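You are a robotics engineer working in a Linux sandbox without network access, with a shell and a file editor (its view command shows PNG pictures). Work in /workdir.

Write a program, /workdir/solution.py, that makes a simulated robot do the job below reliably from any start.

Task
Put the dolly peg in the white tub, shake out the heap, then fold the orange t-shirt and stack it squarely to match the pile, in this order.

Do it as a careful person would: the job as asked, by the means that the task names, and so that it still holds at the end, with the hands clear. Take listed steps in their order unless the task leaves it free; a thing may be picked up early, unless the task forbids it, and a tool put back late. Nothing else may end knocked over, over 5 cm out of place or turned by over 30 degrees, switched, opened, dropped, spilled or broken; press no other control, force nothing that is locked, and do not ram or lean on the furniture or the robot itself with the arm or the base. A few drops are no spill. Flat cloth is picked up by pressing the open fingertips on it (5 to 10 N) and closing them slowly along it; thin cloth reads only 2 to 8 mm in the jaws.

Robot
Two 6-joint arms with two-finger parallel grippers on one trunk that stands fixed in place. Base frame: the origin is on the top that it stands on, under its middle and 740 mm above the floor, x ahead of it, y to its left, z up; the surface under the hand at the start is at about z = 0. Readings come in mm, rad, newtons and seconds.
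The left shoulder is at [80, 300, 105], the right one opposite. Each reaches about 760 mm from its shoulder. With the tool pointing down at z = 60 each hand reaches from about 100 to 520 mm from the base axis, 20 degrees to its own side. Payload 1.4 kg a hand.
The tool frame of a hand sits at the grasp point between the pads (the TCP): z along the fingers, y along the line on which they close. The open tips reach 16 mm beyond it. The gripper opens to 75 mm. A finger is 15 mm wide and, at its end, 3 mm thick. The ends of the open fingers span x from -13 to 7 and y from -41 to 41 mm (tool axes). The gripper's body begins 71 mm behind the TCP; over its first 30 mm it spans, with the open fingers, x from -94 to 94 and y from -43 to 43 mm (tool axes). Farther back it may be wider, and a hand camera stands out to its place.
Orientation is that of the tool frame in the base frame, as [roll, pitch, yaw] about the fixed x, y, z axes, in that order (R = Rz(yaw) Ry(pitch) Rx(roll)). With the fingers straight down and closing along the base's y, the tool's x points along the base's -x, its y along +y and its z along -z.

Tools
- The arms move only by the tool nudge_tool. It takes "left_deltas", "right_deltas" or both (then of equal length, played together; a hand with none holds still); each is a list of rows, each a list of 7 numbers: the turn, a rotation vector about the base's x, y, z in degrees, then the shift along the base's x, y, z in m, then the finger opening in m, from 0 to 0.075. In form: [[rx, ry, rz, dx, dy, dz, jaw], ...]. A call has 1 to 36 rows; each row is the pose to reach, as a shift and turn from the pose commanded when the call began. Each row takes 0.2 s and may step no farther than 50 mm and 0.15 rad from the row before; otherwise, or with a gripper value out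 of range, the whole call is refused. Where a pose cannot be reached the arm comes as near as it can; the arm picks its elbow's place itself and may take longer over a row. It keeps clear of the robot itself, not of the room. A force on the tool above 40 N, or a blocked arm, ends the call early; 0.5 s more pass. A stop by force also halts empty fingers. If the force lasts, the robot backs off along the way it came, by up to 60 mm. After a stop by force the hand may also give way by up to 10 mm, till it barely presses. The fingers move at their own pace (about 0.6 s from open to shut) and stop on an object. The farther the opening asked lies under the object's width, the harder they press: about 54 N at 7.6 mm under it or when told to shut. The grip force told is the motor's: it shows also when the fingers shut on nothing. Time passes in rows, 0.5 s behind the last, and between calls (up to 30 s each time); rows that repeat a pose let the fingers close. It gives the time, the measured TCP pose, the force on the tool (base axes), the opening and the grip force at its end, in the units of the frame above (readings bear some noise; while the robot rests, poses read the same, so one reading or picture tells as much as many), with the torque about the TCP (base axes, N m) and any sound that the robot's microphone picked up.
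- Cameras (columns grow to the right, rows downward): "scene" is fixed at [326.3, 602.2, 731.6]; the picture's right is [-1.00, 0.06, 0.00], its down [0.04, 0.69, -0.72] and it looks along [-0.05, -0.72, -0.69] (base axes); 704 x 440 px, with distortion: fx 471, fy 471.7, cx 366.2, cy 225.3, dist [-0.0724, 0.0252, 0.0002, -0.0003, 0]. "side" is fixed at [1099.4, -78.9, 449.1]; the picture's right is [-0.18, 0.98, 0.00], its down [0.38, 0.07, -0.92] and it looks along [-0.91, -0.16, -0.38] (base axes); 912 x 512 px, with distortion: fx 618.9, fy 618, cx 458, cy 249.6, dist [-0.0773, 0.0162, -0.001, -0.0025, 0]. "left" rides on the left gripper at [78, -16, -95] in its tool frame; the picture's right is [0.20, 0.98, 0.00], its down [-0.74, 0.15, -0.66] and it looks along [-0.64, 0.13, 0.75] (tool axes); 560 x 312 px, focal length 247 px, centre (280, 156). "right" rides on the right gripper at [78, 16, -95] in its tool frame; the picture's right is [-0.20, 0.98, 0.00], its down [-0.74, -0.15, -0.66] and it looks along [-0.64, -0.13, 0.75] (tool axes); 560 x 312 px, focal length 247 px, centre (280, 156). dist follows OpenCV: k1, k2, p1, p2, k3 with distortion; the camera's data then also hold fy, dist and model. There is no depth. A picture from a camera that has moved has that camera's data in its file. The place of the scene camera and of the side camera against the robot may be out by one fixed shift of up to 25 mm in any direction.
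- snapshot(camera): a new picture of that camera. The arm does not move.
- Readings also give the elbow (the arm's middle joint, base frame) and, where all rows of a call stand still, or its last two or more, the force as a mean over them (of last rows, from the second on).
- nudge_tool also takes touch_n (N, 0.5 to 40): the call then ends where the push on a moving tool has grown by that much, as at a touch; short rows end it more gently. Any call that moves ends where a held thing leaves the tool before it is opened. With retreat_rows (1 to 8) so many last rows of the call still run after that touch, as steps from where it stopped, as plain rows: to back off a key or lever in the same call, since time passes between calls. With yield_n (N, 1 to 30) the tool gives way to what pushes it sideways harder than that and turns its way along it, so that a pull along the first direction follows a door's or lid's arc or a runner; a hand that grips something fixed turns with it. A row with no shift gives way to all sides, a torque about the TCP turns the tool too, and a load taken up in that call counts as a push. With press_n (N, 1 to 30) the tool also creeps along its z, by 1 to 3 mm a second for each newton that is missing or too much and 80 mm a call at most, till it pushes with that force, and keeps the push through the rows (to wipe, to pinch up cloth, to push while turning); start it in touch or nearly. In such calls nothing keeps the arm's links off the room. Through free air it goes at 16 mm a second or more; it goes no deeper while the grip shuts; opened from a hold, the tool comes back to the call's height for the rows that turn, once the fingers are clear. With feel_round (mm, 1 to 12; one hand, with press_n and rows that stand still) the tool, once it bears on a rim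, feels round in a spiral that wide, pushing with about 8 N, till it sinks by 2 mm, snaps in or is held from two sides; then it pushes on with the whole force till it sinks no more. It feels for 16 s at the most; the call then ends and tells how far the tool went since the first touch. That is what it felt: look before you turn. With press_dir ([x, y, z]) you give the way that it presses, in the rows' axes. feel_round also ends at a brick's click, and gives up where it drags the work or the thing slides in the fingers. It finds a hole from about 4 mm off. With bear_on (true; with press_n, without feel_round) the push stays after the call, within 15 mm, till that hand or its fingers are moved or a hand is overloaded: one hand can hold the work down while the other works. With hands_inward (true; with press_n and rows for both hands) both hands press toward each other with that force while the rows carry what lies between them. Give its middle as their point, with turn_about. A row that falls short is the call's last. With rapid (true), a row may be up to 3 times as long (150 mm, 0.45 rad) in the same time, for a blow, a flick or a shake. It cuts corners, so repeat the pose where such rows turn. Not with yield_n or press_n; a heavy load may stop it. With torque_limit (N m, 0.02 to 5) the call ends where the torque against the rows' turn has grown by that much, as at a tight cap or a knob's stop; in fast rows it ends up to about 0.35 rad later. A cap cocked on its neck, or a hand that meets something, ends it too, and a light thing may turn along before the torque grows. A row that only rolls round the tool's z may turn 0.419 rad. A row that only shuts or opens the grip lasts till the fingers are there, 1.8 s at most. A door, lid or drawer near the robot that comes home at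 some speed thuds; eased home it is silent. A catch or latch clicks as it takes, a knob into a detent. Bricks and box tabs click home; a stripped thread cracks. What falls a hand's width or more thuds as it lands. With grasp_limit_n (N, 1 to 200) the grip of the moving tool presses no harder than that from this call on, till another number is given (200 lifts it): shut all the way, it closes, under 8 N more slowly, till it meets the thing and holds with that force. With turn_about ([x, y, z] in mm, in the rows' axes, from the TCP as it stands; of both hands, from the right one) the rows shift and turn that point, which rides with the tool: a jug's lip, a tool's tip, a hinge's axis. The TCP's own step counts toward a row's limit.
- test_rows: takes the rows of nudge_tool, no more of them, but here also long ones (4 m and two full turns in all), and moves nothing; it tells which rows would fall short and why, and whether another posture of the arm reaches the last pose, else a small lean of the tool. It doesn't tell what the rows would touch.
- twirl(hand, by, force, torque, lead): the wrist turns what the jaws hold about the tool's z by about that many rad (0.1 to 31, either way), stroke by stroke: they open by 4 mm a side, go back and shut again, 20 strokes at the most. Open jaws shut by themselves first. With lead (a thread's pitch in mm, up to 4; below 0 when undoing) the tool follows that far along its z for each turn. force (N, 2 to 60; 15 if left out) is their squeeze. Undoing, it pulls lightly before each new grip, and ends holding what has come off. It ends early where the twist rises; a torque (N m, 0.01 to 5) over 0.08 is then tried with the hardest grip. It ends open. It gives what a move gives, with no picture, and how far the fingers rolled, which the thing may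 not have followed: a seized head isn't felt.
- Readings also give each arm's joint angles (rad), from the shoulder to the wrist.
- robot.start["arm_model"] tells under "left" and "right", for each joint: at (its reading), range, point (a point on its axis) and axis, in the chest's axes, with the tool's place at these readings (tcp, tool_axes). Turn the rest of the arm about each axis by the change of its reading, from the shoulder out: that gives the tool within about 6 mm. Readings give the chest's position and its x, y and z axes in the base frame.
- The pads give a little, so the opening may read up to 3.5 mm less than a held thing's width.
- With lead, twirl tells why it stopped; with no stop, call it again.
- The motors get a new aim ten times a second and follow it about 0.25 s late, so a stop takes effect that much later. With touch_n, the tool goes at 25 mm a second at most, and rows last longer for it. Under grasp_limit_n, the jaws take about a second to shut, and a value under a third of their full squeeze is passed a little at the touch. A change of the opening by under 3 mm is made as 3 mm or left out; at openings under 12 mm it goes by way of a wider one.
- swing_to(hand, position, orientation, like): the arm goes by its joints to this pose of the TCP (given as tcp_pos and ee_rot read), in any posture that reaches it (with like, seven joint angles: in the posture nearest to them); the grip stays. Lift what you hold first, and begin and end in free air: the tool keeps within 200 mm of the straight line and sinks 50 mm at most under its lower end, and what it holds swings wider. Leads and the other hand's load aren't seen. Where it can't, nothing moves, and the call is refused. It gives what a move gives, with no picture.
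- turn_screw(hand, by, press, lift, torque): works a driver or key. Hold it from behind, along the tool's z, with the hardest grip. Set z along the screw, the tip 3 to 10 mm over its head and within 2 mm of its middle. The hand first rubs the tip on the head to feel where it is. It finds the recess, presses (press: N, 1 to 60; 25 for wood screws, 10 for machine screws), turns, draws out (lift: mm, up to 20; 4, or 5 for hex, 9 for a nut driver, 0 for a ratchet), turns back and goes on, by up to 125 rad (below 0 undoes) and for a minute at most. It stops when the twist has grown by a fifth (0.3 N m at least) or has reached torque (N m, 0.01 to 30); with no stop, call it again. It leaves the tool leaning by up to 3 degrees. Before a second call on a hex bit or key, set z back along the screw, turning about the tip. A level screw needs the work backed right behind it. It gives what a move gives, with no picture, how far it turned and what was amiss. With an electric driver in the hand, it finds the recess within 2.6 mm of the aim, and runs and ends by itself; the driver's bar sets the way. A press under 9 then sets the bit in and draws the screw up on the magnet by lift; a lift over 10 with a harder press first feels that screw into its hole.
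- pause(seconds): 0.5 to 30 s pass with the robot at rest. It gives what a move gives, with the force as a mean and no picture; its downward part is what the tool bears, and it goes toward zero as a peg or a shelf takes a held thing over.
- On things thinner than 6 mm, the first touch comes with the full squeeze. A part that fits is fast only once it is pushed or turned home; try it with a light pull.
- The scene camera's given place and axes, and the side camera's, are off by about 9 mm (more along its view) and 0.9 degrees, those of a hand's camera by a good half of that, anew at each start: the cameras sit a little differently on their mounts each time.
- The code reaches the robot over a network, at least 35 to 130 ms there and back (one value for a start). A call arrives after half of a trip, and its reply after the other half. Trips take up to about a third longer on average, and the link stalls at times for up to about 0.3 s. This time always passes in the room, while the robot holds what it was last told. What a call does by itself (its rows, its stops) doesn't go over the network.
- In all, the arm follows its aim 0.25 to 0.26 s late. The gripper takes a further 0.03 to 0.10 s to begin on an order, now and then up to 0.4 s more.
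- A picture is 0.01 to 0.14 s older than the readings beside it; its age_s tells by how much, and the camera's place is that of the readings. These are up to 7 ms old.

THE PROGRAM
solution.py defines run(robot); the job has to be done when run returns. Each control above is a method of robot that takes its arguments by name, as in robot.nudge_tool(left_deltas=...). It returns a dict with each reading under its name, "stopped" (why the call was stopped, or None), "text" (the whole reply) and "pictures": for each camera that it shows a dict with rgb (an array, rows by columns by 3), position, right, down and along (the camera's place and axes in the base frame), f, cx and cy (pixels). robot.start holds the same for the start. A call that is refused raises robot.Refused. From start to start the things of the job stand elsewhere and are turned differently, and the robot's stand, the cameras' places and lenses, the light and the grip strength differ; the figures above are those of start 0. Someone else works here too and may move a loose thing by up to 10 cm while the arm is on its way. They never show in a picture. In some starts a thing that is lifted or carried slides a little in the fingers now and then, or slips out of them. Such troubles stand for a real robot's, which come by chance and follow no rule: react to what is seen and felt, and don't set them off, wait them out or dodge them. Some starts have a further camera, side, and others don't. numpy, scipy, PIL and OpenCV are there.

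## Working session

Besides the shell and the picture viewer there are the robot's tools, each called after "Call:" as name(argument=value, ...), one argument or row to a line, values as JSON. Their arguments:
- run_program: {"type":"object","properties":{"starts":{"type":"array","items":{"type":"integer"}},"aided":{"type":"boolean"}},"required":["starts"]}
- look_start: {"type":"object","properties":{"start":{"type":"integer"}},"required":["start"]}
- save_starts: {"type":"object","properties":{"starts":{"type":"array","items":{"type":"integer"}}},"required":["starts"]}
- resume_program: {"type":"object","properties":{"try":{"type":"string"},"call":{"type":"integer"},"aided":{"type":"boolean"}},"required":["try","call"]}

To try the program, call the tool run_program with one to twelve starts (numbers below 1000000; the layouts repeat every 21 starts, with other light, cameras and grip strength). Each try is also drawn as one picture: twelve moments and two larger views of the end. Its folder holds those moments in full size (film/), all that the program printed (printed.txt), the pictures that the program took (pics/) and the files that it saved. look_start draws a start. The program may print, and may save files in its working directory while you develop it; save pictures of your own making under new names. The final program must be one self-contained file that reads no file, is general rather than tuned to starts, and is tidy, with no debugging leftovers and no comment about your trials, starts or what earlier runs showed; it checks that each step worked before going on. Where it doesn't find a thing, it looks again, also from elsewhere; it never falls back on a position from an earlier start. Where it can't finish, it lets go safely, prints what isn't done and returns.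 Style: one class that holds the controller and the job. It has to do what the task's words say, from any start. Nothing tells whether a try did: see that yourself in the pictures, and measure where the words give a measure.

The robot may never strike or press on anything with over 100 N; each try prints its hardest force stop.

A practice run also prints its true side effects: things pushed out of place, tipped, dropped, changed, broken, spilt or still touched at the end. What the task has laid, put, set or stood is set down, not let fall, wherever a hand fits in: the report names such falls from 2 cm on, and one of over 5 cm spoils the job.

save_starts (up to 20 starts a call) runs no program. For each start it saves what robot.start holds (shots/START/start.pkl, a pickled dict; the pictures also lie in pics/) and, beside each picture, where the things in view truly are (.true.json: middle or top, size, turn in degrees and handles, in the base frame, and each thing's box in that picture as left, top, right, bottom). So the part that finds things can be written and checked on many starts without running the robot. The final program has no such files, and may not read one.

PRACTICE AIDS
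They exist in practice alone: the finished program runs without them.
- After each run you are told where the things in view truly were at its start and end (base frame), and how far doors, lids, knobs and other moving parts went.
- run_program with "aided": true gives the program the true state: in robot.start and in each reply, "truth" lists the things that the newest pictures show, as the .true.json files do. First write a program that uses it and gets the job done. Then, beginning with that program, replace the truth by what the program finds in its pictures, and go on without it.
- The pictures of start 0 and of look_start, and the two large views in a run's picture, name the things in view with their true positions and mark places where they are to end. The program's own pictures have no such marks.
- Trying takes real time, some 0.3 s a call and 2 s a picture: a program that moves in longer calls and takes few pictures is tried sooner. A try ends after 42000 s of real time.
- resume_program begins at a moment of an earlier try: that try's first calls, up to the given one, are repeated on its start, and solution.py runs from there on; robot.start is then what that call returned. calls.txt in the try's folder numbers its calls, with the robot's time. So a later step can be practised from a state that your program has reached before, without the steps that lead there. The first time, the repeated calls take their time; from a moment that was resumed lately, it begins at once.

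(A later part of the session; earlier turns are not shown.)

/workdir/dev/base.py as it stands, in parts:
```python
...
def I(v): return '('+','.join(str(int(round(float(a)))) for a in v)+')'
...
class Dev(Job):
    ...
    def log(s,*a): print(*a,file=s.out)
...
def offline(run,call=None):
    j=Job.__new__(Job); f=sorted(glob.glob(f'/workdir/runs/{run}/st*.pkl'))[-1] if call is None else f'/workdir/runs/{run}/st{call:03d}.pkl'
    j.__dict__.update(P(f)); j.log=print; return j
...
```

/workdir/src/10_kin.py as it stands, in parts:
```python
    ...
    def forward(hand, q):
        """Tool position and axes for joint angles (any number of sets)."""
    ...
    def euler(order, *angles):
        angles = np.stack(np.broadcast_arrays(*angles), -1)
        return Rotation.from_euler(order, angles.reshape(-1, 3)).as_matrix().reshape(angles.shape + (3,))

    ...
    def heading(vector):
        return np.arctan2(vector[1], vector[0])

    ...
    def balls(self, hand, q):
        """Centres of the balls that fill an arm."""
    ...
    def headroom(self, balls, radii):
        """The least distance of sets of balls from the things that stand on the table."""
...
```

```bash
cd /workdir; cat > dev/shv.py <<'E'
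import sys; sys.path.insert(0,'/workdir/dev')
from base import *
import re
run=sys.argv[1]
for k in sys.argv[2:]:
    print('--',k)
    for l in open(f'/workdir/runs/{run}_start{k}/log.txt'):
        m=re.match(r'\[(\d+)\] shove<',l)
        if l.startswith('STROKE shove'): print(l.strip()); n=0
        if m:
            n+=1
            if n not in (1,4) and 'stopped' not in l: continue
            j=offline(f'{run}_start{k}',int(m[1])); q=j.goal['right']; p,A=j.forward('right',q); tip=p+16*A[:,2]
            b=j.balls('right',q); J4=b[12]; J4=p-A@[HAND_OFFSET,0,HAND]-WRIST*Job.euler('ZYX',q[0],q[1:4].sum(),0)[:,2]
            lev=tip-J4; J=np.array([(lambda p,A:p+16*A[:,2])(*j.forward('right',q+1e-3*e))-tip for e in np.eye(6)]).T/1e-3; C=J@np.diag(1/STIFFNESS)@J.T
            body=p+BODY@A.T
            print(m[1],'STOP' if 'stopped' in l else '    ',I(tip),'pitch',round(np.degrees(np.arcsin(-A[2,2]))),'head',round(np.degrees(j.heading(A[:,2]))),'x',A[:,0],'q',q,'lev',I(lev),'C',C[0,0].round(1),C[2,0].round(1),C[2,2].round(1),'body',I(body[body[:,2].argmin()]),'room',round(float(j.headroom(b[1:13],RADII[1:13]))))
E
python3 dev/shv.py 055 1 9 12
```

```text
-- 1
STROKE shove pile (425,-179) 96 (237,218)
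346      (277,-155,35) pitch 48 head 19 x [-0.16  0.98  0.14] q [ 0.53 -0.77  2.88  0.32  1.7   1.94] lev (150,106,-186) C 4.7 4.3 6.4 body (204,-267,59) room 31
349      (295,-153,7) pitch 51 head 16 x [-0.13  0.98  0.12] q [ 0.51 -0.53  2.88  0.11  1.71  1.93] lev (145,97,-195) C 5.4 4.6 5.8 body (221,-262,37) room 15
351 STOP (323,-150,10) pitch 47 head 15 x [-0.11  0.99  0.13] q [ 0.47 -0.4   2.88 -0.07  1.72  1.93] lev (160,97,-183) C 5.1 4.8 6.4 body (243,-257,32) room 15
STROKE shove pile (424,-178) 95 (237,217)
360      (275,-153,35) pitch 48 head 19 x [-0.17  0.98  0.14] q [ 0.54 -0.77  2.88  0.32  1.71  1.94] lev (149,108,-185) C 4.7 4.3 6.4 body (204,-265,59) room 31
363 STOP (290,-150,5) pitch 52 head 18 x [-0.14  0.98  0.13] q [ 0.51 -0.52  2.89  0.12  1.69  1.94] lev (140,100,-196) C 5.5 4.5 5.7 body (219,-260,35) room 14
STROKE shove pile (424,-178) 96 (236,217)
372      (275,-153,35) pitch 48 head 19 x [-0.17  0.98  0.14] q [ 0.54 -0.78  2.88  0.31  1.71  1.94] lev (150,108,-185) C 4.6 4.3 6.5 body (204,-265,59) room 32
375 STOP (282,-152,5) pitch 53 head 18 x [-0.15  0.98  0.12] q [ 0.51 -0.56  2.89  0.18  1.69  1.94] lev (136,99,-200) C 5.5 4.5 5.5 body (212,-263,37) room 14
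STROKE shove pile (422,-179) 94 (236,217)
384      (274,-150,35) pitch 48 head 21 x [-0.18  0.97  0.16] q [ 0.53 -0.77  2.88  0.31  1.68  1.94] lev (148,111,-184) C 4.7 4.2 6.4 body (204,-264,57) room 30
387 STOP (288,-149,4) pitch 52 head 17 x [-0.15  0.98  0.11] q [ 0.53 -0.52  2.88  0.14  1.71  1.94] lev (138,99,-198) C 5.5 4.5 5.6 body (218,-259,37) room 17
STROKE shove pile (424,-179) 95 (235,219)
396      (276,-152,35) pitch 48 head 20 x [-0.17  0.97  0.15] q [ 0.53 -0.77  2.88  0.3   1.7   1.94] lev (149,109,-185) C 4.7 4.2 6.5 body (205,-264,58) room 31
399      (294,-150,10) pitch 51 head 17 x [-0.14  0.98  0.13] q [ 0.51 -0.53  2.88  0.12  1.71  1.94] lev (144,99,-194) C 5.3 4.6 5.9 body (221,-260,39) room 17
STROKE shove pile (496,-188) 72 (242,214)
413      (353,-158,35) pitch 46 head 11 x [-0.04  0.99  0.14] q [ 0.42 -0.38  2.76  0.    1.73  1.94] lev (169,88,-179) C 4.8 4.8 6.9 body (266,-259,55) room 30
416      (370,-163,10) pitch 47 head 7 x [-0.    0.99  0.11] q [ 0.39 -0.21  2.75 -0.13  1.75  1.94] lev (168,78,-184) C 5.2 5.1 6.5 body (279,-261,35) room 13
STROKE shove pile (566,-197) 83 (236,216)
430      (420,-195,35) pitch 46 head 9 x [0.01 0.99 0.16] q [ 0.18 -0.12  2.6  -0.1   1.59  1.82] lev (177,72,-177) C 5.0 5.1 7.1 body (328,-292,53) room 36
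433      (438,-197,9) pitch 46 head 9 x [0.01 0.99 0.16] q [ 0.16  0.03  2.58 -0.25  1.57  1.8 ] lev (177,71,-177) C 5.3 5.2 7.0 body (346,-294,28) room 35
STROKE shove pile (651,-195) 94 (238,218)
448      (508,-230,35) pitch 46 head 7 x [0.05 0.99 0.16] q [ 0.04  0.18  2.28 -0.09  1.51  1.74] lev (180,60,-177) C 4.9 5.1 7.7 body (413,-323,53) room 94
451      (526,-228,10) pitch 46 head 7 x [0.05 0.99 0.16] q [ 0.04  0.31  2.24 -0.18  1.51  1.74] lev (180,61,-177) C 5.1 5.3 7.7 body (431,-322,28) room 97
-- 9
STROKE shove pile (441,-180) 83 (250,220)
376      (295,-200,35) pitch 49 head 10 x [-0.01  0.99  0.14] q [ 0.29 -0.8   2.88  0.34  1.65  1.88] lev (165,79,-186) C 4.7 4.7 6.3 body (207,-299,59) room 27
379      (313,-202,11) pitch 51 head 6 x [-0.02  1.    0.07] q [ 0.29 -0.57  2.88  0.15  1.69  1.83] lev (159,69,-195) C 5.4 5.0 5.8 body (227,-300,45) room 12
STROKE shove pile (522,-175) 104 (244,222)
393 STOP (366,-203,20) pitch 51 head 18 x [-0.11  0.98  0.16] q [ 0.1  -0.26  2.7   0.04  1.44  1.66] lev (150,83,-193) C 5.8 4.6 5.5 body (290,-311,47) room 13
STROKE shove pile (518,-172) 112 (251,217)
402 STOP (358,-201,21) pitch 51 head 21 x [-0.16  0.97  0.17] q [ 0.07 -0.28  2.7   0.07  1.38  1.6 ] lev (144,88,-193) C 5.8 4.4 5.3 body (288,-314,48) room 12
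STROKE shove pile (518,-173) 111 (250,217)
411      (377,-200,35) pitch 46 head 19 x [-0.17  0.97  0.16] q [ 0.07 -0.27  2.7  -0.04  1.39  1.61] lev (163,89,-178) C 5.2 4.5 6.1 body (304,-312,53) room 18
414      (394,-194,14) pitch 48 head 17 x [-0.15  0.98  0.13] q [ 0.13 -0.13  2.67 -0.13  1.46  1.64] lev (160,84,-184) C 5.6 4.8 6.1 body (319,-304,38) room 12
STROKE shove pile (607,-154) 94 (248,218)
428      (465,-157,35) pitch 46 head 16 x [-0.11  0.98  0.16] q [ 0.22  0.1   2.38 -0.11  1.53  1.76] lev (168,89,-177) C 5.3 4.9 7.5 body (386,-265,53) room 85
431      (483,-156,6) pitch 46 head 16 x [-0.11  0.98  0.16] q [ 0.21  0.24  2.35 -0.22  1.53  1.75] lev (168,89,-177) C 5.5 5.1 7.4 body (404,-264,24) room 85
STROKE shove pile (703,-144) 96 (252,216)
445      (558,-119,35) pitch 46 head 15 x [-0.09  0.98  0.16] q [ 0.27  0.42  1.95 -0.    1.58  1.81] lev (168,90,-177) C 5.2 5.0 8.9 body (476,-226,53) room 100
448      (575,-118,6) pitch 46 head 15 x [-0.09  0.98  0.16] q [ 0.26  0.54  1.9  -0.07  1.57  1.8 ] lev (169,89,-177) C 5.4 5.2 9.0 body (494,-224,24) room 100
-- 12
STROKE shove pile (435,-179) 94 (234,209)
361      (293,-174,35) pitch 48 head 16 x [-0.12  0.98  0.14] q [ 0.38 -0.75  2.88  0.27  1.64  1.86] lev (159,96,-183) C 4.8 4.5 6.4 body (215,-283,57) room 26
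364      (311,-173,4) pitch 51 head 7 x [-0.1   0.99  0.02] q [ 0.45 -0.47  2.85  0.11  1.77  1.85] lev (148,78,-201) C 5.6 4.8 5.5 body (233,-276,43) room 12
367 STOP (359,-169,3) pitch 51 head 12 x [-0.13  0.99  0.07] q [ 0.32 -0.21  2.73 -0.06  1.63  1.76] lev (151,83,-196) C 6.0 5.0 5.8 body (284,-276,37) room 7
STROKE shove pile (470,-176) 91 (235,203)
376      (328,-168,35) pitch 46 head 16 x [-0.11  0.98  0.16] q [ 0.35 -0.53  2.84  0.06  1.62  1.85] lev (166,95,-177) C 4.8 4.7 6.7 body (248,-275,53) room 23
379      (346,-168,5) pitch 50 head 7 x [-0.07  1.    0.04] q [ 0.41 -0.29  2.78 -0.03  1.75  1.85] lev (157,77,-194) C 5.6 5.0 5.9 body (264,-270,40) room 12
381 STOP (372,-168,1) pitch 50 head 13 x [-0.11  0.99  0.1 ] q [ 0.3  -0.15  2.72 -0.13  1.62  1.78] lev (155,83,-192) C 5.9 5.0 6.0 body (294,-275,31) room 6
STROKE shove pile (488,-174) 90 (230,202)
390      (346,-164,35) pitch 46 head 15 x [-0.09  0.98  0.16] q [ 0.35 -0.42  2.79  0.    1.63  1.87] lev (167,93,-177) C 4.9 4.8 6.8 body (264,-270,53) room 24
393      (364,-164,6) pitch 49 head 9 x [-0.08  0.99  0.07] q [ 0.37 -0.21  2.73 -0.09  1.71  1.84] lev (159,80,-191) C 5.6 5.0 6.1 body (283,-267,38) room 12
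395 STOP (388,-162,1) pitch 48 head 15 x [-0.1   0.99  0.14] q [ 0.29 -0.07  2.69 -0.21  1.59  1.8 ] lev (160,88,-185) C 5.8 5.0 6.3 body (309,-268,25) room 15
STROKE shove pile (505,-175) 88 (234,203)
404      (364,-165,35) pitch 46 head 14 x [-0.07  0.98  0.16] q [ 0.32 -0.33  2.74 -0.04  1.63  1.86] lev (169,90,-177) C 5.0 4.8 6.9 body (280,-270,53) room 24
407      (382,-166,7) pitch 49 head 14 x [-0.09  0.99  0.13] q [ 0.29 -0.13  2.7  -0.15  1.6   1.8 ] lev (160,86,-186) C 5.7 5.0 6.3 body (302,-272,32) room 12
STROKE shove pile (611,-186) 81 (235,202)
421      (465,-202,35) pitch 46 head 7 x [0.05 0.99 0.16] q [ 0.14  0.04  2.44 -0.11  1.59  1.82] lev (179,65,-177) C 5.0 5.1 7.4 body (369,-296,53) room 63
424      (482,-205,6) pitch 46 head 7 x [0.05 0.99 0.16] q [ 0.12  0.19  2.43 -0.24  1.58  1.81] lev (179,64,-177) C 5.3 5.3 7.4 body (387,-299,24) room 70
STROKE shove pile (696,-173) 104 (239,209)
438      (554,-189,35) pitch 46 head 14 x [-0.07  0.98  0.16] q [ 0.1   0.36  2.03 -0.02  1.48  1.7 ] lev (171,78,-177) C 5.0 4.9 8.3 body (470,-293,53) room 100
441      (571,-184,5) pitch 46 head 14 x [-0.07  0.98  0.16] q [ 0.11  0.49  1.99 -0.1   1.48  1.71] lev (171,79,-177) C 5.2 5.2 8.4 body (487,-289,24) room 100
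```

```bash
cd /workdir; cat src/30_vision.py src/40_peg.py
```

```text
    # ---- Cameras ----

    def view(self, hand):
        picture = self.robot.snapshot(camera=hand)['pictures'][hand]
        rgb = cv2.GaussianBlur(picture['rgb'].astype(np.float32), (0, 0), 0.7)
        return {'hand': hand, 'rgb': rgb * self.balance[hand], 'reading': self.reading(hand),
                'shut': self.width(hand) < 1, 'arms': [self.balls(h, self.joints(h)) for h in HANDS]}

    @staticmethod
    def mount(hand, error):
        """Place and axes (right, down, along) of a hand's camera in the tool frame."""
        s = SIDE[hand]
        axes = Job.euler('ZYX', PI / 2 - s * 0.2043, 0, 0) @ Job.euler('ZYX', 0, 0, -0.7168)
        return np.array([78, -16 * s, -95]) + error[9:12], Rotation.from_rotvec(error[6:9]).as_matrix() @ axes

    def camera(self, hand, reading, error):
        point, axes = self.forward(hand, reading + error[:6])
        shift, turn = self.mount(hand, error)
        return point + axes @ shift, axes @ turn

    def eye(self, view):
        return self.camera(view['hand'], view['reading'], self.error[view['hand']])

    def project(self, view, points):
        centre, axes = self.eye(view)
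        seen = (points - centre) @ axes
        pixels = CENTRE + FOCAL * seen[..., :2] / np.maximum(seen[..., 2:], 1)
        return np.where(seen[..., 2:] > 1, pixels, -1e4)

    @staticmethod
    def tint(rgb, plus, minus):
        return (rgb[..., plus] - rgb[..., minus]) / (rgb.sum(-1) + 30)

    def table_edges(self, view):
        """Two points (edge number, column, row) of each table edge that a view shows."""
        green, red = self.tint(view['rgb'], 1, 0), view['rgb'][..., 0]
        level, across, found = np.median(green[green > 0.02]), np.arange(-36, 36, 0.5), []
        (right, left, near), rng = TABLE, np.random.default_rng(0)
        for edge, (first, last, outward) in enumerate((((near, right, 0), (1100, right, 0), (0, -1, 0)),
                                                       ((near, left, 0), (1100, left, 0), (0, 1, 0)),
                                                       ((near, right, 0), (near, left, 0), (-1, 0, 0)))):
            points = np.linspace(first, last, 200)
            pixels = self.project(view, points)
            inside = (abs(pixels - CENTRE) < CENTRE + 25).all(1)
            if inside.sum() < 5:
                continue
            start, end = pixels[inside][[0, -1]]
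            along = (end - start) / np.linalg.norm(end - start)
            normal = np.array([-along[1], along[0]])
            normal *= np.sign(normal @ (self.project(view, points[inside][0] + outward) - start))
            steps = []
            for s in np.arange(0, np.linalg.norm(end - start), 4):
                scan = (start + s * along + across[:, None] * normal - 0.5).T[::-1]
                g, r = (map_coordinates(layer, scan, order=1, cval=np.nan) for layer in (green, red))
                for j in 12 + np.nonzero((g[12:-13] > 0.35 * level) & (g[13:-12] <= 0.35 * level))[0]:
                    if (g[j - 11:j - 4].min() > 0.5 * level and g[j + 5:j + 11].max() < -0.02
                            and r[j:j + 6].max() > r[j - 10:j - 5].mean() + 15):
                        rise = np.clip(np.diff(r[j - 4:j + 5]), 0, None) ** 2
                        steps.append((s, np.average(across[j - 4:j + 4] + 0.25, weights=rise)))
            if len(steps) < 12:
                continue
            s, off = np.array(steps).T
            pairs = [p for p in rng.choice(len(s), (60, 2)) if abs(s[p[0]] - s[p[1]]) > 15]
            fits = [abs(off - np.polyval(np.polyfit(s[p], off[p], 1), s)) < 1 for p in pairs]
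            good = max(fits, key=np.sum, default=s < 0)
            if good.sum() >= 12:
                line = np.polyfit(s[good], off[good], 1)
                for at in s[good].mean() + s[good].std() * np.array([-1, 1]):
                    found.append((edge, *(start + at * along + np.polyval(line, at) * normal)))
        return found

    def find_fingers(self, hand, views):
        """Keeps the outline of the shut fingers, which are dark in every view; gives their tip's pixel."""
        light = np.median([np.maximum(self.tint(v['rgb'], 1, 0) * 12, self.tint(v['rgb'], 0, 2) * 4)
                           for v in views], 0)
        _, labels = cv2.connectedComponents(cv2.morphologyEx(np.uint8(light < 0.45), cv2.MORPH_OPEN, np.ones((2, 2))))
        mask = labels == labels[280, 280]
        rows, columns = np.nonzero(mask[100:, 250:310])
        top = rows < rows.min() + 3
        self.fingers[hand] = cv2.dilate(np.uint8(mask), np.ones((9, 9))) > 0
        return np.array([250.5 + columns[top].mean(), 100.0 + rows.min()])

    def calibrate(self):
        """Finds the joints' offsets and the cameras' seats from the table's edges and the fingertips."""
        views = []
        self.move(self.shifted(dict.fromkeys(HANDS, 120 * UP)), dict.fromkeys(HANDS, 0.0), step=60)
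        for postures in [dict.fromkeys(HANDS, q) for q in CALIBRATION] + SURVEY[:1]:
            self.travel(postures, hold=3)
            views += [self.view(h) for h in HANDS]
        self.fit_calibration(views)

    def fit_calibration(self, views):
        tips, seen = {}, {}
        for hand in HANDS:
            own = [v for v in views if v['hand'] == hand]
            mat = np.median([np.nanmedian(self.from_above(v, v['rgb'])[40:380, 60:450], (0, 1)) for v in own], 0)
            self.balance[hand] = np.float32(MAT / mat)
            for v in own:
                v['rgb'] *= self.balance[hand]
            tips[hand] = self.find_fingers(hand, own)
            seen[hand] = np.array([[*v['reading'], *e] for v in own for e in self.table_edges(v)]).reshape(-1, 9)
        spread = np.r_[np.tile([0.012, 0.01, 0.012, 0.03, 0.03, 0.03, 0.006, 0.006, 0.006, 3, 3, 3], 2), 8, 8, 8, 0.01]

        def misses(x):
            table, turn, out = TABLE + x[24:27], self.euler('ZYX', x[27], 0, 0), []
            anchors = np.array([[0, table[0], 0], [0, table[1], 0], [table[2], 0, 0]]) @ turn.T
            for hand, error in zip(HANDS, x[:24].reshape(2, 12)):
                shift, axes = self.mount(hand, error)
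                tip = (APEX - shift) @ axes
                out.append(CENTRE + FOCAL * tip[:2] / tip[2] - tips[hand])
                edge = seen[hand][:, 6].astype(int)
                centre, axes = self.camera(hand, seen[hand][:, :6], error)
                line = np.einsum('nji,nj->ni', axes, np.cross(anchors[edge] - centre, turn.T[edge // 2]))
                out.append(((line[:, :2] * (seen[hand][:, 7:] - CENTRE)).sum(1) + FOCAL * line[:, 2])
                           / np.hypot(line[:, 0], line[:, 1]))
            return np.concatenate(out)

        x = np.zeros(28)
        for scale in (4.0, 0.7):
            x = least_squares(lambda y: np.r_[np.arcsinh(misses(y) / scale) * scale / 0.7, y / spread],
                              x, x_scale=spread).x
        self.error = dict(zip(HANDS, x[:24].reshape(2, 12)))
        self.table = np.append(TABLE + x[24:27], x[27])
        for hand in HANDS:
            self.goal[hand] = self.command[hand] - self.lead[hand] + self.error[hand][:6]
        return misses(x)

    def from_above(self, view, layer, height=3.0):
        """A layer of a view, drawn on the map's grid as if all lay at one height; NaN where it is unseen."""
        rows, columns = np.indices(GRID)
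        points = np.dstack([ORIGIN[0] + CELL * columns, ORIGIN[1] + CELL * rows, np.full(GRID, height)])
        pixels = np.float32(self.project(view, points) - 0.5)
        return cv2.remap(np.float32(layer), pixels[..., 0], pixels[..., 1], cv2.INTER_LINEAR, borderValue=(np.nan,) * 3)

    def hidden(self, view):
        """The pixels of a view that show the robot itself."""
        rgb, (centre, axes) = view['rgb'], self.eye(view)
        if view['shut']:
            mask = np.uint8(self.fingers[view['hand']])
        else:
            grey = (self.tint(rgb, 1, 0) < 0.03) & (abs(self.tint(rgb, 0, 2)) < 0.15) & (rgb.sum(2) < 330)
            _, labels = cv2.connectedComponents(cv2.morphologyEx(np.uint8(grey), cv2.MORPH_OPEN, np.ones((3, 3))))
            mask = cv2.dilate(np.uint8(np.isin(labels, labels[240:][labels[240:] > 0])), np.ones((7, 7)))
        for hand, balls in zip(HANDS, view['arms']):
            first = 13 if hand == view['hand'] else 0
            for ball, radius in zip(balls[first:], RADII[first:]):
                depth = (ball - centre) @ axes[:, 2]
                if depth > 0.5 * np.linalg.norm(ball - centre):
                    cv2.circle(mask, np.int32(self.project(view, ball)).tolist(), int(FOCAL * (radius + 12) / depth), 1, -1)
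        return mask > 0

    def colours(self, view):
        """Masks of a view for the mat, pale wood, the orange cloth, white and blue."""
        rgb = np.minimum(view['rgb'], 255 * self.balance[view['hand']].min())
        warm, green = self.tint(rgb, 0, 2), self.tint(rgb, 1, 0)
        mat = (green > 0.022) & (abs(warm) < 0.1)
        light = rgb.sum(2) / (np.median(rgb[mat].sum(1)) if mat.sum() > 3000 else 300)
        mat &= light < 1.45
        return {'mat': mat, 'wood': ~mat & (warm > 0.075) & (green > -0.115) & (light > 0.8), 'orange': (warm > 0.15) & (green < -0.01),
                'white': ~mat & (abs(warm) <= 0.075) & (light > 0.75), 'pale': (warm < 0.13) & (light > 1.15),
                'blue': (warm < -0.1) & (self.tint(rgb, 2, 1) > 0.04)}

    def chart(self, views, kinds, height=3.0):
        """Map of the table: 1 where the views show one of these colours, 0 where not, NaN where unseen."""
        rows, columns = np.indices(GRID)
        x, y = ORIGIN[0] + CELL * columns, ORIGIN[1] + CELL * rows
        total, weights = np.zeros(GRID), np.zeros(GRID)
        for view in views:
            colours, centre = self.colours(view), self.eye(view)[0]
            shown = np.where(self.hidden(view), np.nan, np.any([colours[k] for k in kinds], 0))
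            layer = self.from_above(view, shown, height)
            weight = np.isfinite(layer) / ((x - centre[0]) ** 2 + (y - centre[1]) ** 2 + centre[2] ** 2) ** 2
            total, weights = total + weight * np.nan_to_num(layer), weights + weight
        across = y - self.table[3] * x
        total[(across < self.table[0] + 14) | (across > self.table[1] - 14)] = 0
        return total / np.where(weights > 0, weights, np.nan)

    @staticmethod
    def outlines(chart, least=300.0):
        """Outlines (mm) of the patches of a map, the largest first."""
        found = cv2.findContours(np.uint8(chart > 0.5), cv2.RETR_EXTERNAL, cv2.CHAIN_APPROX_NONE)[0]
        found = [np.float32(ORIGIN + CELL * c[:, 0]) for c in found]
        return sorted((c for c in found if cv2.contourArea(c) > least), key=cv2.contourArea, reverse=True)

    @staticmethod
    def inside(outline, margin):
        """The cells of the map that lie inside an outline by more than a margin."""
        filled = cv2.fillPoly(np.zeros(GRID, np.uint8), [np.int32((outline - ORIGIN) / CELL)], 1)
        return cv2.distanceTransform(filled, cv2.DIST_L2, 3) * CELL > margin

    def box(self, outline):
        """Centre, length, width and the heading of the long side of the least rectangle round an outline."""
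        centre, (a, b), angle = cv2.minAreaRect(outline)
        along = (np.radians(angle) + (PI / 2 if b > a else 0)) % PI
        return {'centre': np.array(centre), 'length': max(a, b) + CELL, 'width': min(a, b) + CELL, 'along': along}

    def overlook(self, hand, spot, height, pixel=(280, 70)):
        """A posture from which the camera looks steeply down on a spot and shows it at a pixel."""
        ray = np.append((np.array(pixel) - CENTRE) / FOCAL, 1)
        target, seed = np.append(spot, 0), np.array([0.0, 0.3, 1.2, 1.2, 1.1, 1.6])
        error, outward = np.append(np.zeros(6), self.error[hand][6:]), target - [BASE_X, SIDE[hand] * BASE_Y, 0]
        eye = target + height * UP + outward * max(290 / np.linalg.norm(outward) - 1, 0)

        def misses(q):
            centre, axes = self.camera(hand, q, error)
            sight = (target - centre) / np.linalg.norm(target - centre)
            return np.r_[(centre - eye) * [1, 1, 2], 900 * (axes @ ray / np.linalg.norm(ray) - sight),
                         25 * (q - seed)]

        return least_squares(misses, seed, bounds=(LOW + [0.15, 0.15, 0.65, 0.15, 0.15, 0.15], HIGH - 0.15)).x

    def survey(self):
        """Views of the working area from both hands."""
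        self.withdraw()
        views = []
        for postures in SURVEY[::-1]:
            self.travel(postures, dict.fromkeys(HANDS, 0.0), hold=3)
            views += [self.view(h) for h in HANDS]
        return views

    # ---- The peg and the tub ----

    def find_peg(self, views):
        """Of the slim wooden things, the one that lies nearest under the camera."""
        pegs = [self.box(outline) for outline in self.outlines(self.chart(views, ['wood'], 9.0))]
        pegs = [peg for peg in pegs if 70 < peg['length'] < 150 and peg['width'] < 34]
        return min(pegs, key=lambda peg: np.linalg.norm(peg['centre'] - self.eye(views[0])[0][:2]), default=None)

    def find_tub(self, views):
        white = cv2.morphologyEx(np.nan_to_num(self.chart(views, ['white'], 24.0)), cv2.MORPH_OPEN, np.ones((3, 3)))
        for outline in self.outlines(white, 3000):
            tub = self.box(outline)
            if 120 < tub['length'] < 190 and 85 < tub['width'] < 145 and cv2.contourArea(cv2.convexHull(outline)) > 11000:
                self.blocks['tub'] = {**tub, 'height': TUB}
                return tub
        return None

    def look_down(self, spot):
        """Views of a spot from the right hand, with the fingers to either side of it."""
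        self.withdraw()
        views = []
        for pixel in ((150, 125), (410, 125)):
            posture = {'right': self.overlook('right', spot, 330.0, pixel)}
            if not views or self.crowding(posture) == 0:
                self.travel(posture, {'right': 0.0}, hold=3)
                views.append(self.view('right'))
        return views

    def search(self, name, find, spot=None):
        """Looks for a thing where it was last seen, then over the table, and at last from right above it."""
        for spot in ([] if spot is None else [spot]) + LOOKOUTS:
            thing = find(self.look_down(spot))
            if thing is not None and np.linalg.norm(thing['centre'] - spot) > 45:
                thing = find(self.look_down(thing['centre'])) or thing
            if thing is not None:
                return thing
        raise RuntimeError(f'the {name} was not found')

    def across(self, thing, height):
        """The right hand's posture at a height over a long thing, to close across it."""
        outward = self.heading(thing['centre'] - [BASE_X, -BASE_Y])
        heading = thing['along'] + PI * (np.cos(thing['along'] - outward) > 0.25)
        return self.posture('right', np.append(thing['centre'], height), self.tool(heading))

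    def take_peg(self, peg):
        """Closes the right hand on the peg; gives the tool's height at the grasp, or None."""
        self.move({'right': self.across(peg, 150.0)}, {'right': 75.0}, step=90)
        for _ in range(4):
            self.move({'right': self.across(peg, 100.0)}, hold=2)
            seen = self.find_peg([self.view('right')])
            if seen is None or np.linalg.norm(seen['centre'] - peg['centre']) > 120:
                return None
            moved, peg = np.linalg.norm(seen['centre'] - peg['centre']), seen
            if moved < 12:
                break
        self.move({'right': self.across(peg, 70.0)}, {'right': 36.0}, rows=2, hold=1)
        self.settle(['right'])
        self.touch_down({'right': self.across(peg, TIP + 14)}, 22.0)
        self.move(self.shifted({'right': (self.place('right')[2] + 2 - self.aim('right')[0][2]) * UP}))
        self.send({'right': [self.command['right']] * 3}, {'right': [0.0] * 3}, grasp_limit_n=25)
        height = self.place('right')[2]
        self.rise(['right'], 110.0)
        return height if 8 < self.width('right') < 24 else None

    def put_peg_in_tub(self):
        tub, peg = self.search('tub', self.find_tub), None
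        for _ in range(5):
            peg = self.search('peg', self.find_peg, None if peg is None else peg['centre'])
            if np.linalg.norm(peg['centre'] - tub['centre']) < 45:
                self.homes['tub'] = tub
                return
            height = self.take_peg(peg)
            if height is not None:
                tub = self.search('tub', self.find_tub, tub['centre'])
                self.move({'right': self.across(tub, 150.0)}, step=60)
                self.move({'right': self.across(tub, 95.0)})
                self.settle(['right'])
                if self.width('right') > 8:
                    self.touch_down({'right': self.across(tub, height + 18)}, 18.0)
                    self.set_jaws({'right': 30.0})
                    peg = tub
            self.rise(['right'])
            self.send({'right': [self.command['right']]}, {'right': [0.0]}, grasp_limit_n=200)
            tub = self.search('tub', self.find_tub, tub['centre'])
        raise RuntimeError('the peg did not get into the tub')

    def at_rim(self, tub, reach, height):
        """The right hand's posture with its fingertips at a height, astride the tub's left or far end."""
        end = (tub['along'] + PI / 4) % PI - PI / 4
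        return self.posture('right', np.append(tub['centre'] + reach * self.unit(end), height), self.tool(end + PI / 2, 0.3),
                            ahead=TIP)

    def carry_tub(self, goal):
        """Lifts the tub by its rim and sets it down at the pose of a goal."""
        for _ in range(4):
            tub = self.search('tub', self.find_tub, self.blocks['tub']['centre'])
            if np.linalg.norm(tub['centre'] - goal['centre']) < 25 and abs(np.sin(tub['along'] - goal['along'])) < 0.3:
                return
            reach = tub['length'] / 2 - 6
            del self.blocks['tub']
            try:
                self.move({'right': [self.at_rim(tub, reach, z) for z in (140, 70)]}, {'right': 48.0}, step=90, hold=1)
                self.settle(['right'])
                self.move({'right': self.at_rim(tub, reach, 27)}, step=16, hold=1)
                self.send({'right': [self.command['right']] * 3}, {'right': [0.0] * 3}, grasp_limit_n=18)
                if self.width('right') > 0.4:
                    way = (tub, 62), (goal, 62), (goal, 42)
                    self.move({'right': [self.at_rim(pose, reach, z) for pose, z in way]}, step=24)
                    self.move({'right': self.at_rim(goal, reach, 24)}, step=8, hold=1)
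                    tub = {**tub, 'centre': goal['centre'], 'along': goal['along']}
            except Mishap:
                pass
            self.send({'right': [self.command['right']] * 2}, {'right': [30.0] * 2}, grasp_limit_n=200)
            self.withdraw()
            self.blocks['tub'] = {**tub, 'height': TUB}
        raise RuntimeError('the tub could not be moved')
```

```bash
cd /workdir; cat src/50_cloth.py src/60_unfold.py; grep -a 'stopped in' runs/055_*/log.txt | grep -av 'shove<' | grep -av '     >' | cut -c1-200
```

```text
    # ---- Handling cloth ----

    def cloth(self, views):
        """The outline of the orange shirt."""
        found = self.outlines(self.chart(views, ['orange'], 5.0), 4000)
        if not found:
            raise Mishap('the shirt does not show')
        return found[0]

    def look_at_shirt(self):
        """Views of the working area, from further places while the shirt does not show, and the shirt's outline."""
        views = self.survey()
        for spot in LOOKOUTS:
            try:
                return views, self.cloth(views)
            except Mishap:
                views += self.look_down(spot)
        raise RuntimeError('the shirt was not found')

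    def spot(self, tip, out, offset, axes, play=80.0):
        """A grasp at an offset from a tip of the outline; out leads off the cloth, play lets the tip wander along its edge."""
        out = out / np.linalg.norm(out)
        return {'tip': np.array(tip, float), 'out': out, 'offset': offset - self.depth * out, 'axes': axes, 'play': play}

    def closing(self, hand, point, line):
        """Upright tool axes that close along a line, with the camera on the side that suits the arm."""
        natural = self.heading(point - [BASE_X, SIDE[hand] * BASE_Y]) + PI - 0.45 * SIDE[hand]
        camera = self.heading(line) + PI / 2
        return self.tool(camera + PI * (np.cos(camera - natural) < 0))

    @staticmethod
    def leaning(axes, lean):
        """Tool axes tipped so that the fingers point toward a level vector, by its length in rad."""
        return Rotation.from_rotvec([lean[1], -lean[0], 0]).as_matrix() @ axes

    def fingertips(self, hand):
        point, axes = self.aim(hand)
        return point + TIP * axes[:, 2]

    def grasps(self, spots, height):
        return self.postures({h: np.append(s['tip'] + s['offset'], height) for h, s in spots.items()},
                             {h: s['axes'] for h, s in spots.items()}, level=True, ahead=TIP)

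    def rim(self, view, height):
        """The points of the shirt's outline that a view shows."""
        chart = self.chart([view], ['orange'], height)
        rim = (chart > 0.5) & (cv2.dilate(np.uint8(chart <= 0.5), np.ones((3, 3))) > 0)
        return ORIGIN + CELL * np.argwhere(rim)[:, ::-1]

    def refind(self, hand, spot, height):
        """Finds the tip of a spot anew from close by; the flatter the camera looks at it, the less that counts."""
        view = self.view(hand)
        sight = self.eye(view)[0] - np.append(spot['tip'], height)
        trust = np.interp(sight[2] / np.linalg.norm(sight), [0.5, 0.75], [0, 1])
        points = self.rim(view, height + 5) - spot['tip']
        points = points[np.linalg.norm(points, axis=1) < 50]
        if len(points) >= 10:
            score = points @ spot['out'] - (points @ spot['out'][::-1].dot(np.diag([-1, 1]))) ** 2 / spot['play']
            spot['tip'] = spot['tip'] + trust * points[score > score.max() - 1.5].mean(0)
        elif trust > 0.5:
            raise Mishap('the cloth is not where it was seen')

    def pinch(self, spots, opening, height=0.0):
        """Presses open fingertips on the cloth, closes them along it and lifts it a little."""
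        def raised(by):
            return self.shifted(dict.fromkeys(spots, by * UP), grasps)

        def pressed(postures):
            return {h: q + self.load(h, q, -PINCH * UP) for h, q in postures.items()}

        grasps = self.grasps(spots, height)
        high, low = raised(130), raised(55)
        self.move({h: [high[h], low[h]] for h in spots}, dict.fromkeys(spots, 75.0), step=70, hold=2)
        for hand, spot in spots.items():
            if 'out' in spot:
                self.refind(hand, spot, height)
        grasps = self.grasps(spots, height)
        self.move(raised(35), dict.fromkeys(spots, opening), rows=2, hold=1)
        legs = raised(16), raised(8), raised(3), pressed(raised(3))
        self.move({h: [leg[h] for leg in legs] for h in spots}, step=22, hold=1)
        for _ in range(3):
            self.move(pressed(self.shifted({h: (self.place(h) - self.forward(h, grasps[h])[0]) * UP for h in spots}, grasps)))
            try:
                self.move({h: self.goal[h] for h in spots}, dict.fromkeys(spots, 0.0), rows=3, hold=1)
                return self.carry(raised(25))
            except Mishap:
                if not self.state['stopped'] or max(self.jaw[h] for h in spots) == 0:
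                    raise
        raise Mishap('the cloth keeps leaving the fingers')

    def carry(self, ways, step=45.0, hold=0):
        """Moves hands that hold cloth; high over the table, a move that is cut short is taken up again once."""
        try:
            self.move(ways, step=step, hold=hold)
        except Mishap:
            if not all(self.holds(h) and self.place(h)[2] > 120 for h in ways):
                raise
            ways = {h: np.reshape(way, (-1, 6)) for h, way in ways.items()}
            nearest = sum(np.linalg.norm(way - self.joints(h), axis=1) for h, way in ways.items()).argmin()
            self.move({h: way[nearest:] for h, way in ways.items()}, step=30, hold=hold)
        if not all(self.holds(h) for h in ways):
            raise Mishap('the cloth is not in the fingers')

    def holds(self, hand):
        return self.jaw[hand] == 0 and self.width(hand) > 0.4

    def course(self, waypoints, axes=None):
        """Postures that take the fingertips through waypoints (each a point for every hand).

        The tools keep near to the axes, which are given once or for each waypoint, else near to their present ones.
        """
        near, ways = self.goal, {h: [] for h in waypoints[0]}
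        axes = axes or self.axes()
        for points, wanted in zip(waypoints, axes if isinstance(axes, list) else [axes] * len(waypoints)):
            near = self.postures(points, wanted, near=near, ahead=TIP)
            for hand in ways:
                ways[hand].append(near[hand])
        return ways

    def release(self, opening=45.0, away=None):
        """Lets go of cloth that the hands have brought down, and leaves it upward or by a level shift for each."""
        away = away or dict.fromkeys(HANDS, np.zeros(2))
        self.move({h: self.goal[h] for h in away}, dict.fromkeys(away, opening), hold=1)
        low, high = (self.shifted({h: np.append(part * away[h], z) for h in away}) for part, z in ((0.7, 10), (1, 65)))
        self.move({h: [low[h], high[h]] for h in away})

    def pair(self, x, z, span, y=MIDDLE, turn=0.0):
        """Points for the two hands, a span apart round a middle, side by side unless they are turned."""
        return {h: np.append([x, y] + SIDE[h] * span / 2 * self.unit(PI / 2 + turn), z) for h in HANDS}

    def axes(self):
        return {h: self.aim(h)[1] for h in HANDS}

    def facing(self, lean, turn=0.0, inside=False):
        """Tools side by side that lean toward each other, with the cameras outside or the left one inside."""
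        return {'left': self.tool(turn - PI / 2, -lean) if inside else self.tool(turn + PI / 2, lean),
                'right': self.tool(turn - PI / 2, lean)}

    def stretch(self):
        """Draws the hands apart until the cloth between them is taut; gives their distance."""
        for _ in range(16):
            span = self.place('left')[1] - self.place('right')[1]
            if self.aim('left')[0][1] - self.aim('right')[0][1] > span + 15:
                break
            self.carry(self.shifted({h: np.array([0, 13.0 * SIDE[h], 0]) for h in HANDS}))
        return span

    def shake(self):
        high = {h: self.goal[h] for h in HANDS}
        low = self.shifted(dict.fromkeys(HANDS, np.array([-30.0, 0, -70])))
        self.carry({h: [low[h], low[h], high[h], high[h]] * 2 for h in HANDS}, step=140)

    # ---- Shaking out and spreading ----

    def tip_spot(self, hand, tip, centre):
        out = (tip - centre) / np.linalg.norm(tip - centre)
        return self.spot(tip, out, -16 * out, self.closing(hand, tip, out[::-1] * [-1, 1]))

    def take_tips(self, left, right):
        self.pinch({'left': self.tip_spot('left', left, right), 'right': self.tip_spot('right', right, left)}, 40.0)

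    def take_heap(self, outline, anew):
        """Takes the cloth by its two farthest tips or, anew, by one of them and the tip that stands out between.

        Where they lie close, one is first drawn away.
        """
        hull = cv2.convexHull(outline)[:, 0].astype(float)
        apart = np.linalg.norm(hull[:, None] - hull, axis=-1)
        tips = hull[list(np.unravel_index(apart.argmax(), apart.shape))]
        if anew:
            apex = hull[abs((hull - tips[0]) @ self.unit(self.heading(tips[1] - tips[0]) + PI / 2)).argmax()]
            tips = [apex, max(tips, key=lambda p: np.linalg.norm(p - apex))]
        left, right = sorted(tips, key=lambda p: -p[1] - 0.3 * p[0])
        if np.linalg.norm(left - right) > 350 or anew:
            return self.take_tips(left, right)
        self.move({'right': PARK}, step=90)
        self.pinch({'left': self.tip_spot('left', left, right)}, 40.0)
        toward = np.array([480.0, 160.0]) - right
        left = right + 390 * toward / np.linalg.norm(toward)
        self.carry(self.course([{'left': np.append(left, 50)}]))
        self.move({'right': SURVEY[1]['right']}, step=90, hold=3)
        outline = self.cloth([self.view('right')])
        right = outline[np.linalg.norm(outline - left, axis=1).argmax()]
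        self.pinch({'right': self.tip_spot('right', right, left)}, 40.0)

    def hang(self, height, span, inside=False):
        """Holds the cloth up, draws it taut from a span between the hands and shakes it; gives their distance."""
        left, right = (self.fingertips(h) for h in HANDS)
        first, turn = np.linalg.norm((left - right)[:2]), self.wrap(self.heading(left - right) - PI / 2)
        way, axes = [], []
        if max(left[2], right[2]) < 100:
            way, axes = [{h: self.fingertips(h) + 100 * UP for h in HANDS}], [self.axes()]
        for part in np.linspace(0, 1, 2 + int(abs(turn) / 0.5))[1:]:
            x, y, z, wide = (1 - part) * np.r_[(left + right)[:2] / 2, 150, first] + part * np.array([330, MIDDLE, height, span])
            way.append(self.pair(x, z, wide, y, (1 - part) * turn))
            axes.append(self.facing(0.3, (1 - part) * turn, inside))
        self.carry(self.course(way, axes), step=70)
        span = self.stretch()
        self.shake()
        return span

    def unwind(self, upper, span):
        """Shakes the cloth as it hangs from one hand, so that what is wound round its held edge falls open."""
        lower = HANDS[upper == 'left']
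        below = np.array([350, 30 + SIDE[lower] * 0.28 * span, 490 - 0.75 * span])
        ways = self.course([{upper: np.array([x, 30 + SIDE[upper] * 0.17 * span, z]), lower: below}
                            for x, z in ((385, 490), (315, 400))], self.facing(0.3))
        self.carry({h: way[0] for h, way in ways.items()}, step=70)
        self.carry({h: [low, low, high, high] * 2 for h, (high, low) in ways.items()}, step=140)

    def shake_out(self):
        """Shakes the held cloth and lays it down, drawing it toward the robot; gives how wide it has opened."""
        span = self.hang(425, np.linalg.norm(self.place('left') - self.place('right')))
        for hand in HANDS:
            self.unwind(hand, span)
        self.carry(self.course([self.pair(330, 425, span - 10)], self.facing(0.3)), step=70)
        self.shake()
        way = ((530, 320), (510, 250), (390, 120), (265, 20), (215, 5))
        self.carry(self.course([self.pair(x, z, span, 15) for x, z in way], self.facing(0.3)))
        self.release()
        return span

    def find_hem(self, outline):
        """The corners of the hem where it lies flat (left, right, as seen from the neck), or None."""
        if cv2.contourArea(outline) < 80000:
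            return None
        points = outline.astype(float)
        corners = [int(np.linalg.norm(points - c, axis=1).argmin()) for c in cv2.approxPolyDP(outline, 5, True)[:, 0]]
        best, least = None, 1.0
        for first in corners:
            ring = np.roll(points, -first, 0) - points[first]
            for last in (np.array(corners) - first) % len(points):
                width = np.linalg.norm(ring[last])
                if not (270 < width < 345 and 45 < last < len(ring) - 90):
                    continue
                along = ring[last] / width
                inward = np.array([along[1], -along[0]])
                sides = np.array([ring[-45], ring[last + 45] - ring[last]])
                sides /= np.linalg.norm(sides, axis=1)[:, None]
                fault = (abs(ring[:last] @ inward).max() / 28) ** 2 + ((1 - sides @ inward) / 0.3).sum()
                if fault < least:
                    best, least = (points[first], points[first] + ring[last]), fault
        return best

    @staticmethod
    def corners(outline, out):
        """The corners (left, right, looking outward) of the end of an outline to which out leads."""
        left = out[::-1] * [-1, 1]
        return [outline[(outline @ (out + side * left)).argmax()].astype(float) for side in (1, -1)]

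    def face_up(self, views, outline):
        """Whether the star on the shirt's front shows."""
        stars = [self.inside(outline, 30) & (self.chart([view], ['pale'], 5.0) > 0.5) for view in views]
        return max(star.sum() for star in stars) * CELL ** 2 > 700

    def take_hem(self, corners):
        """Takes the hem's corners (left, right, looking outward), with the hands facing each other."""
        left = (corners[0] - corners[1]) / np.linalg.norm(corners[0] - corners[1])
        out, sides = left[::-1] * [1, -1], [(corners[0], left), (corners[1], -left)]
        sides = sides if left @ [0.6, 1] > 0 else sides[::-1]
        axes = self.facing(0.25, self.heading(sides[0][1]) - PI / 2)
        self.pinch({hand: self.spot(tip, side + out, -14 * out - 13 * side, axes[hand])
                    for hand, (tip, side) in zip(HANDS, sides)}, 30.0)

    def spread(self, sideways):
        """Shakes the shirt by its hem and lays it down, drawing it toward the robot or to the right; gives that way.

        Taken up again from the side, the shirt has changed hands and so comes to lie on its other face.
        """
        span = self.hang(455, 250.0)
        if sideways:
            way = ((360, 50, 445, 0.5), (375, 60, 430, 1.0), (380, 85, 390, 1.45), (375, 115, 290, 1.5),
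                   (360, 100, 200, 1.5), (350, 20, 105, 1.5), (345, -40, 30, 1.5), (345, -65, 8, 1.5))
        else:
            way = ((515, 85, 455, 0), (622, 85, 425, 0), (608, 85, 370, 0), (480, 75, 245, 0), (340, 60, 115, 0),
                   (230, 48, 30, 0), (182, MIDDLE, 8, 0))
        self.carry(self.course([self.pair(x, z, span, y, turn) for x, y, z, turn in way],
                               [self.facing(0.3, turn) for *_, turn in way]))
        self.release()
        return self.unit(PI + way[-1][3])

    def put_down(self):
        """After a mishap: lays down what the hands still hold, from one hand across the table, and lets go."""
        held = [h for h in HANDS if self.holds(h)]
        try:
            if len(held) == 1 and self.place(held[0])[2] > 130:
                self.move({HANDS[held[0] == 'left']: PARK}, step=90)
                way = ((0, 400), (0, 260), (150, 90), (230, 8))
                self.move(self.course([{held[0]: np.array([370, y, z])} for y, z in way], self.facing(0.3)), step=45)
            elif held:
                spots = {h: self.tips(h)[:2] for h in held}
                self.move(self.course([{h: np.append(spot, self.level(spot) + 12) for h, spot in spots.items()}]), step=35)
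            self.release()
        except Mishap:
            self.set_jaws(dict.fromkeys(HANDS, 45.0))

    def lies_flat(self, outline):
        shirt = self.measure(outline)
        return 280 < shirt['width'] < 340 and shirt['length'] > 370 and cv2.contourArea(outline) > 118000

    def flatten(self):
        """Shakes the shirt out and spreads it until it lies flat on its back with the neck far; gives its outline."""
        shakes, spreads, anew = 0, 0, False
        for _ in range(20):
            try:
                views, outline = self.look_at_shirt()
                neck_far = self.drawn is not None and self.drawn[0] < -0.7
                face_down = neck_far and not self.face_up(views, outline)
                if neck_far and not face_down and self.lies_flat(outline):
                    return outline
                hem = self.find_hem(outline) if self.drawn is None else self.corners(outline, self.drawn)
                if spreads < 5 and hem and 240 < np.linalg.norm(hem[0] - hem[1]) < 350:
                    spreads, self.depth = spreads + 1, 3.0 * (spreads % 3)
                    self.take_hem(hem)
                    self.drawn = None
                    self.drawn = self.spread(face_down)
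                else:
                    self.drawn, spreads = None, 0
                    self.take_heap(outline, anew)
                    span, shakes = self.shake_out(), shakes + 1
                    anew = not anew and (span > 450 or shakes % 3 == 0)
            except Mishap:
                self.put_down()
        raise RuntimeError('the shirt did not come to lie flat')
runs/055_start17/log.txt:[354] pinch<unstack t=481/3841 stopped in row 2 (right hand): the held thing left the tool; the commanded pose is now the measured one |r (398,-140,61) e(0,0,0) F(-1,1,4) w=14
```

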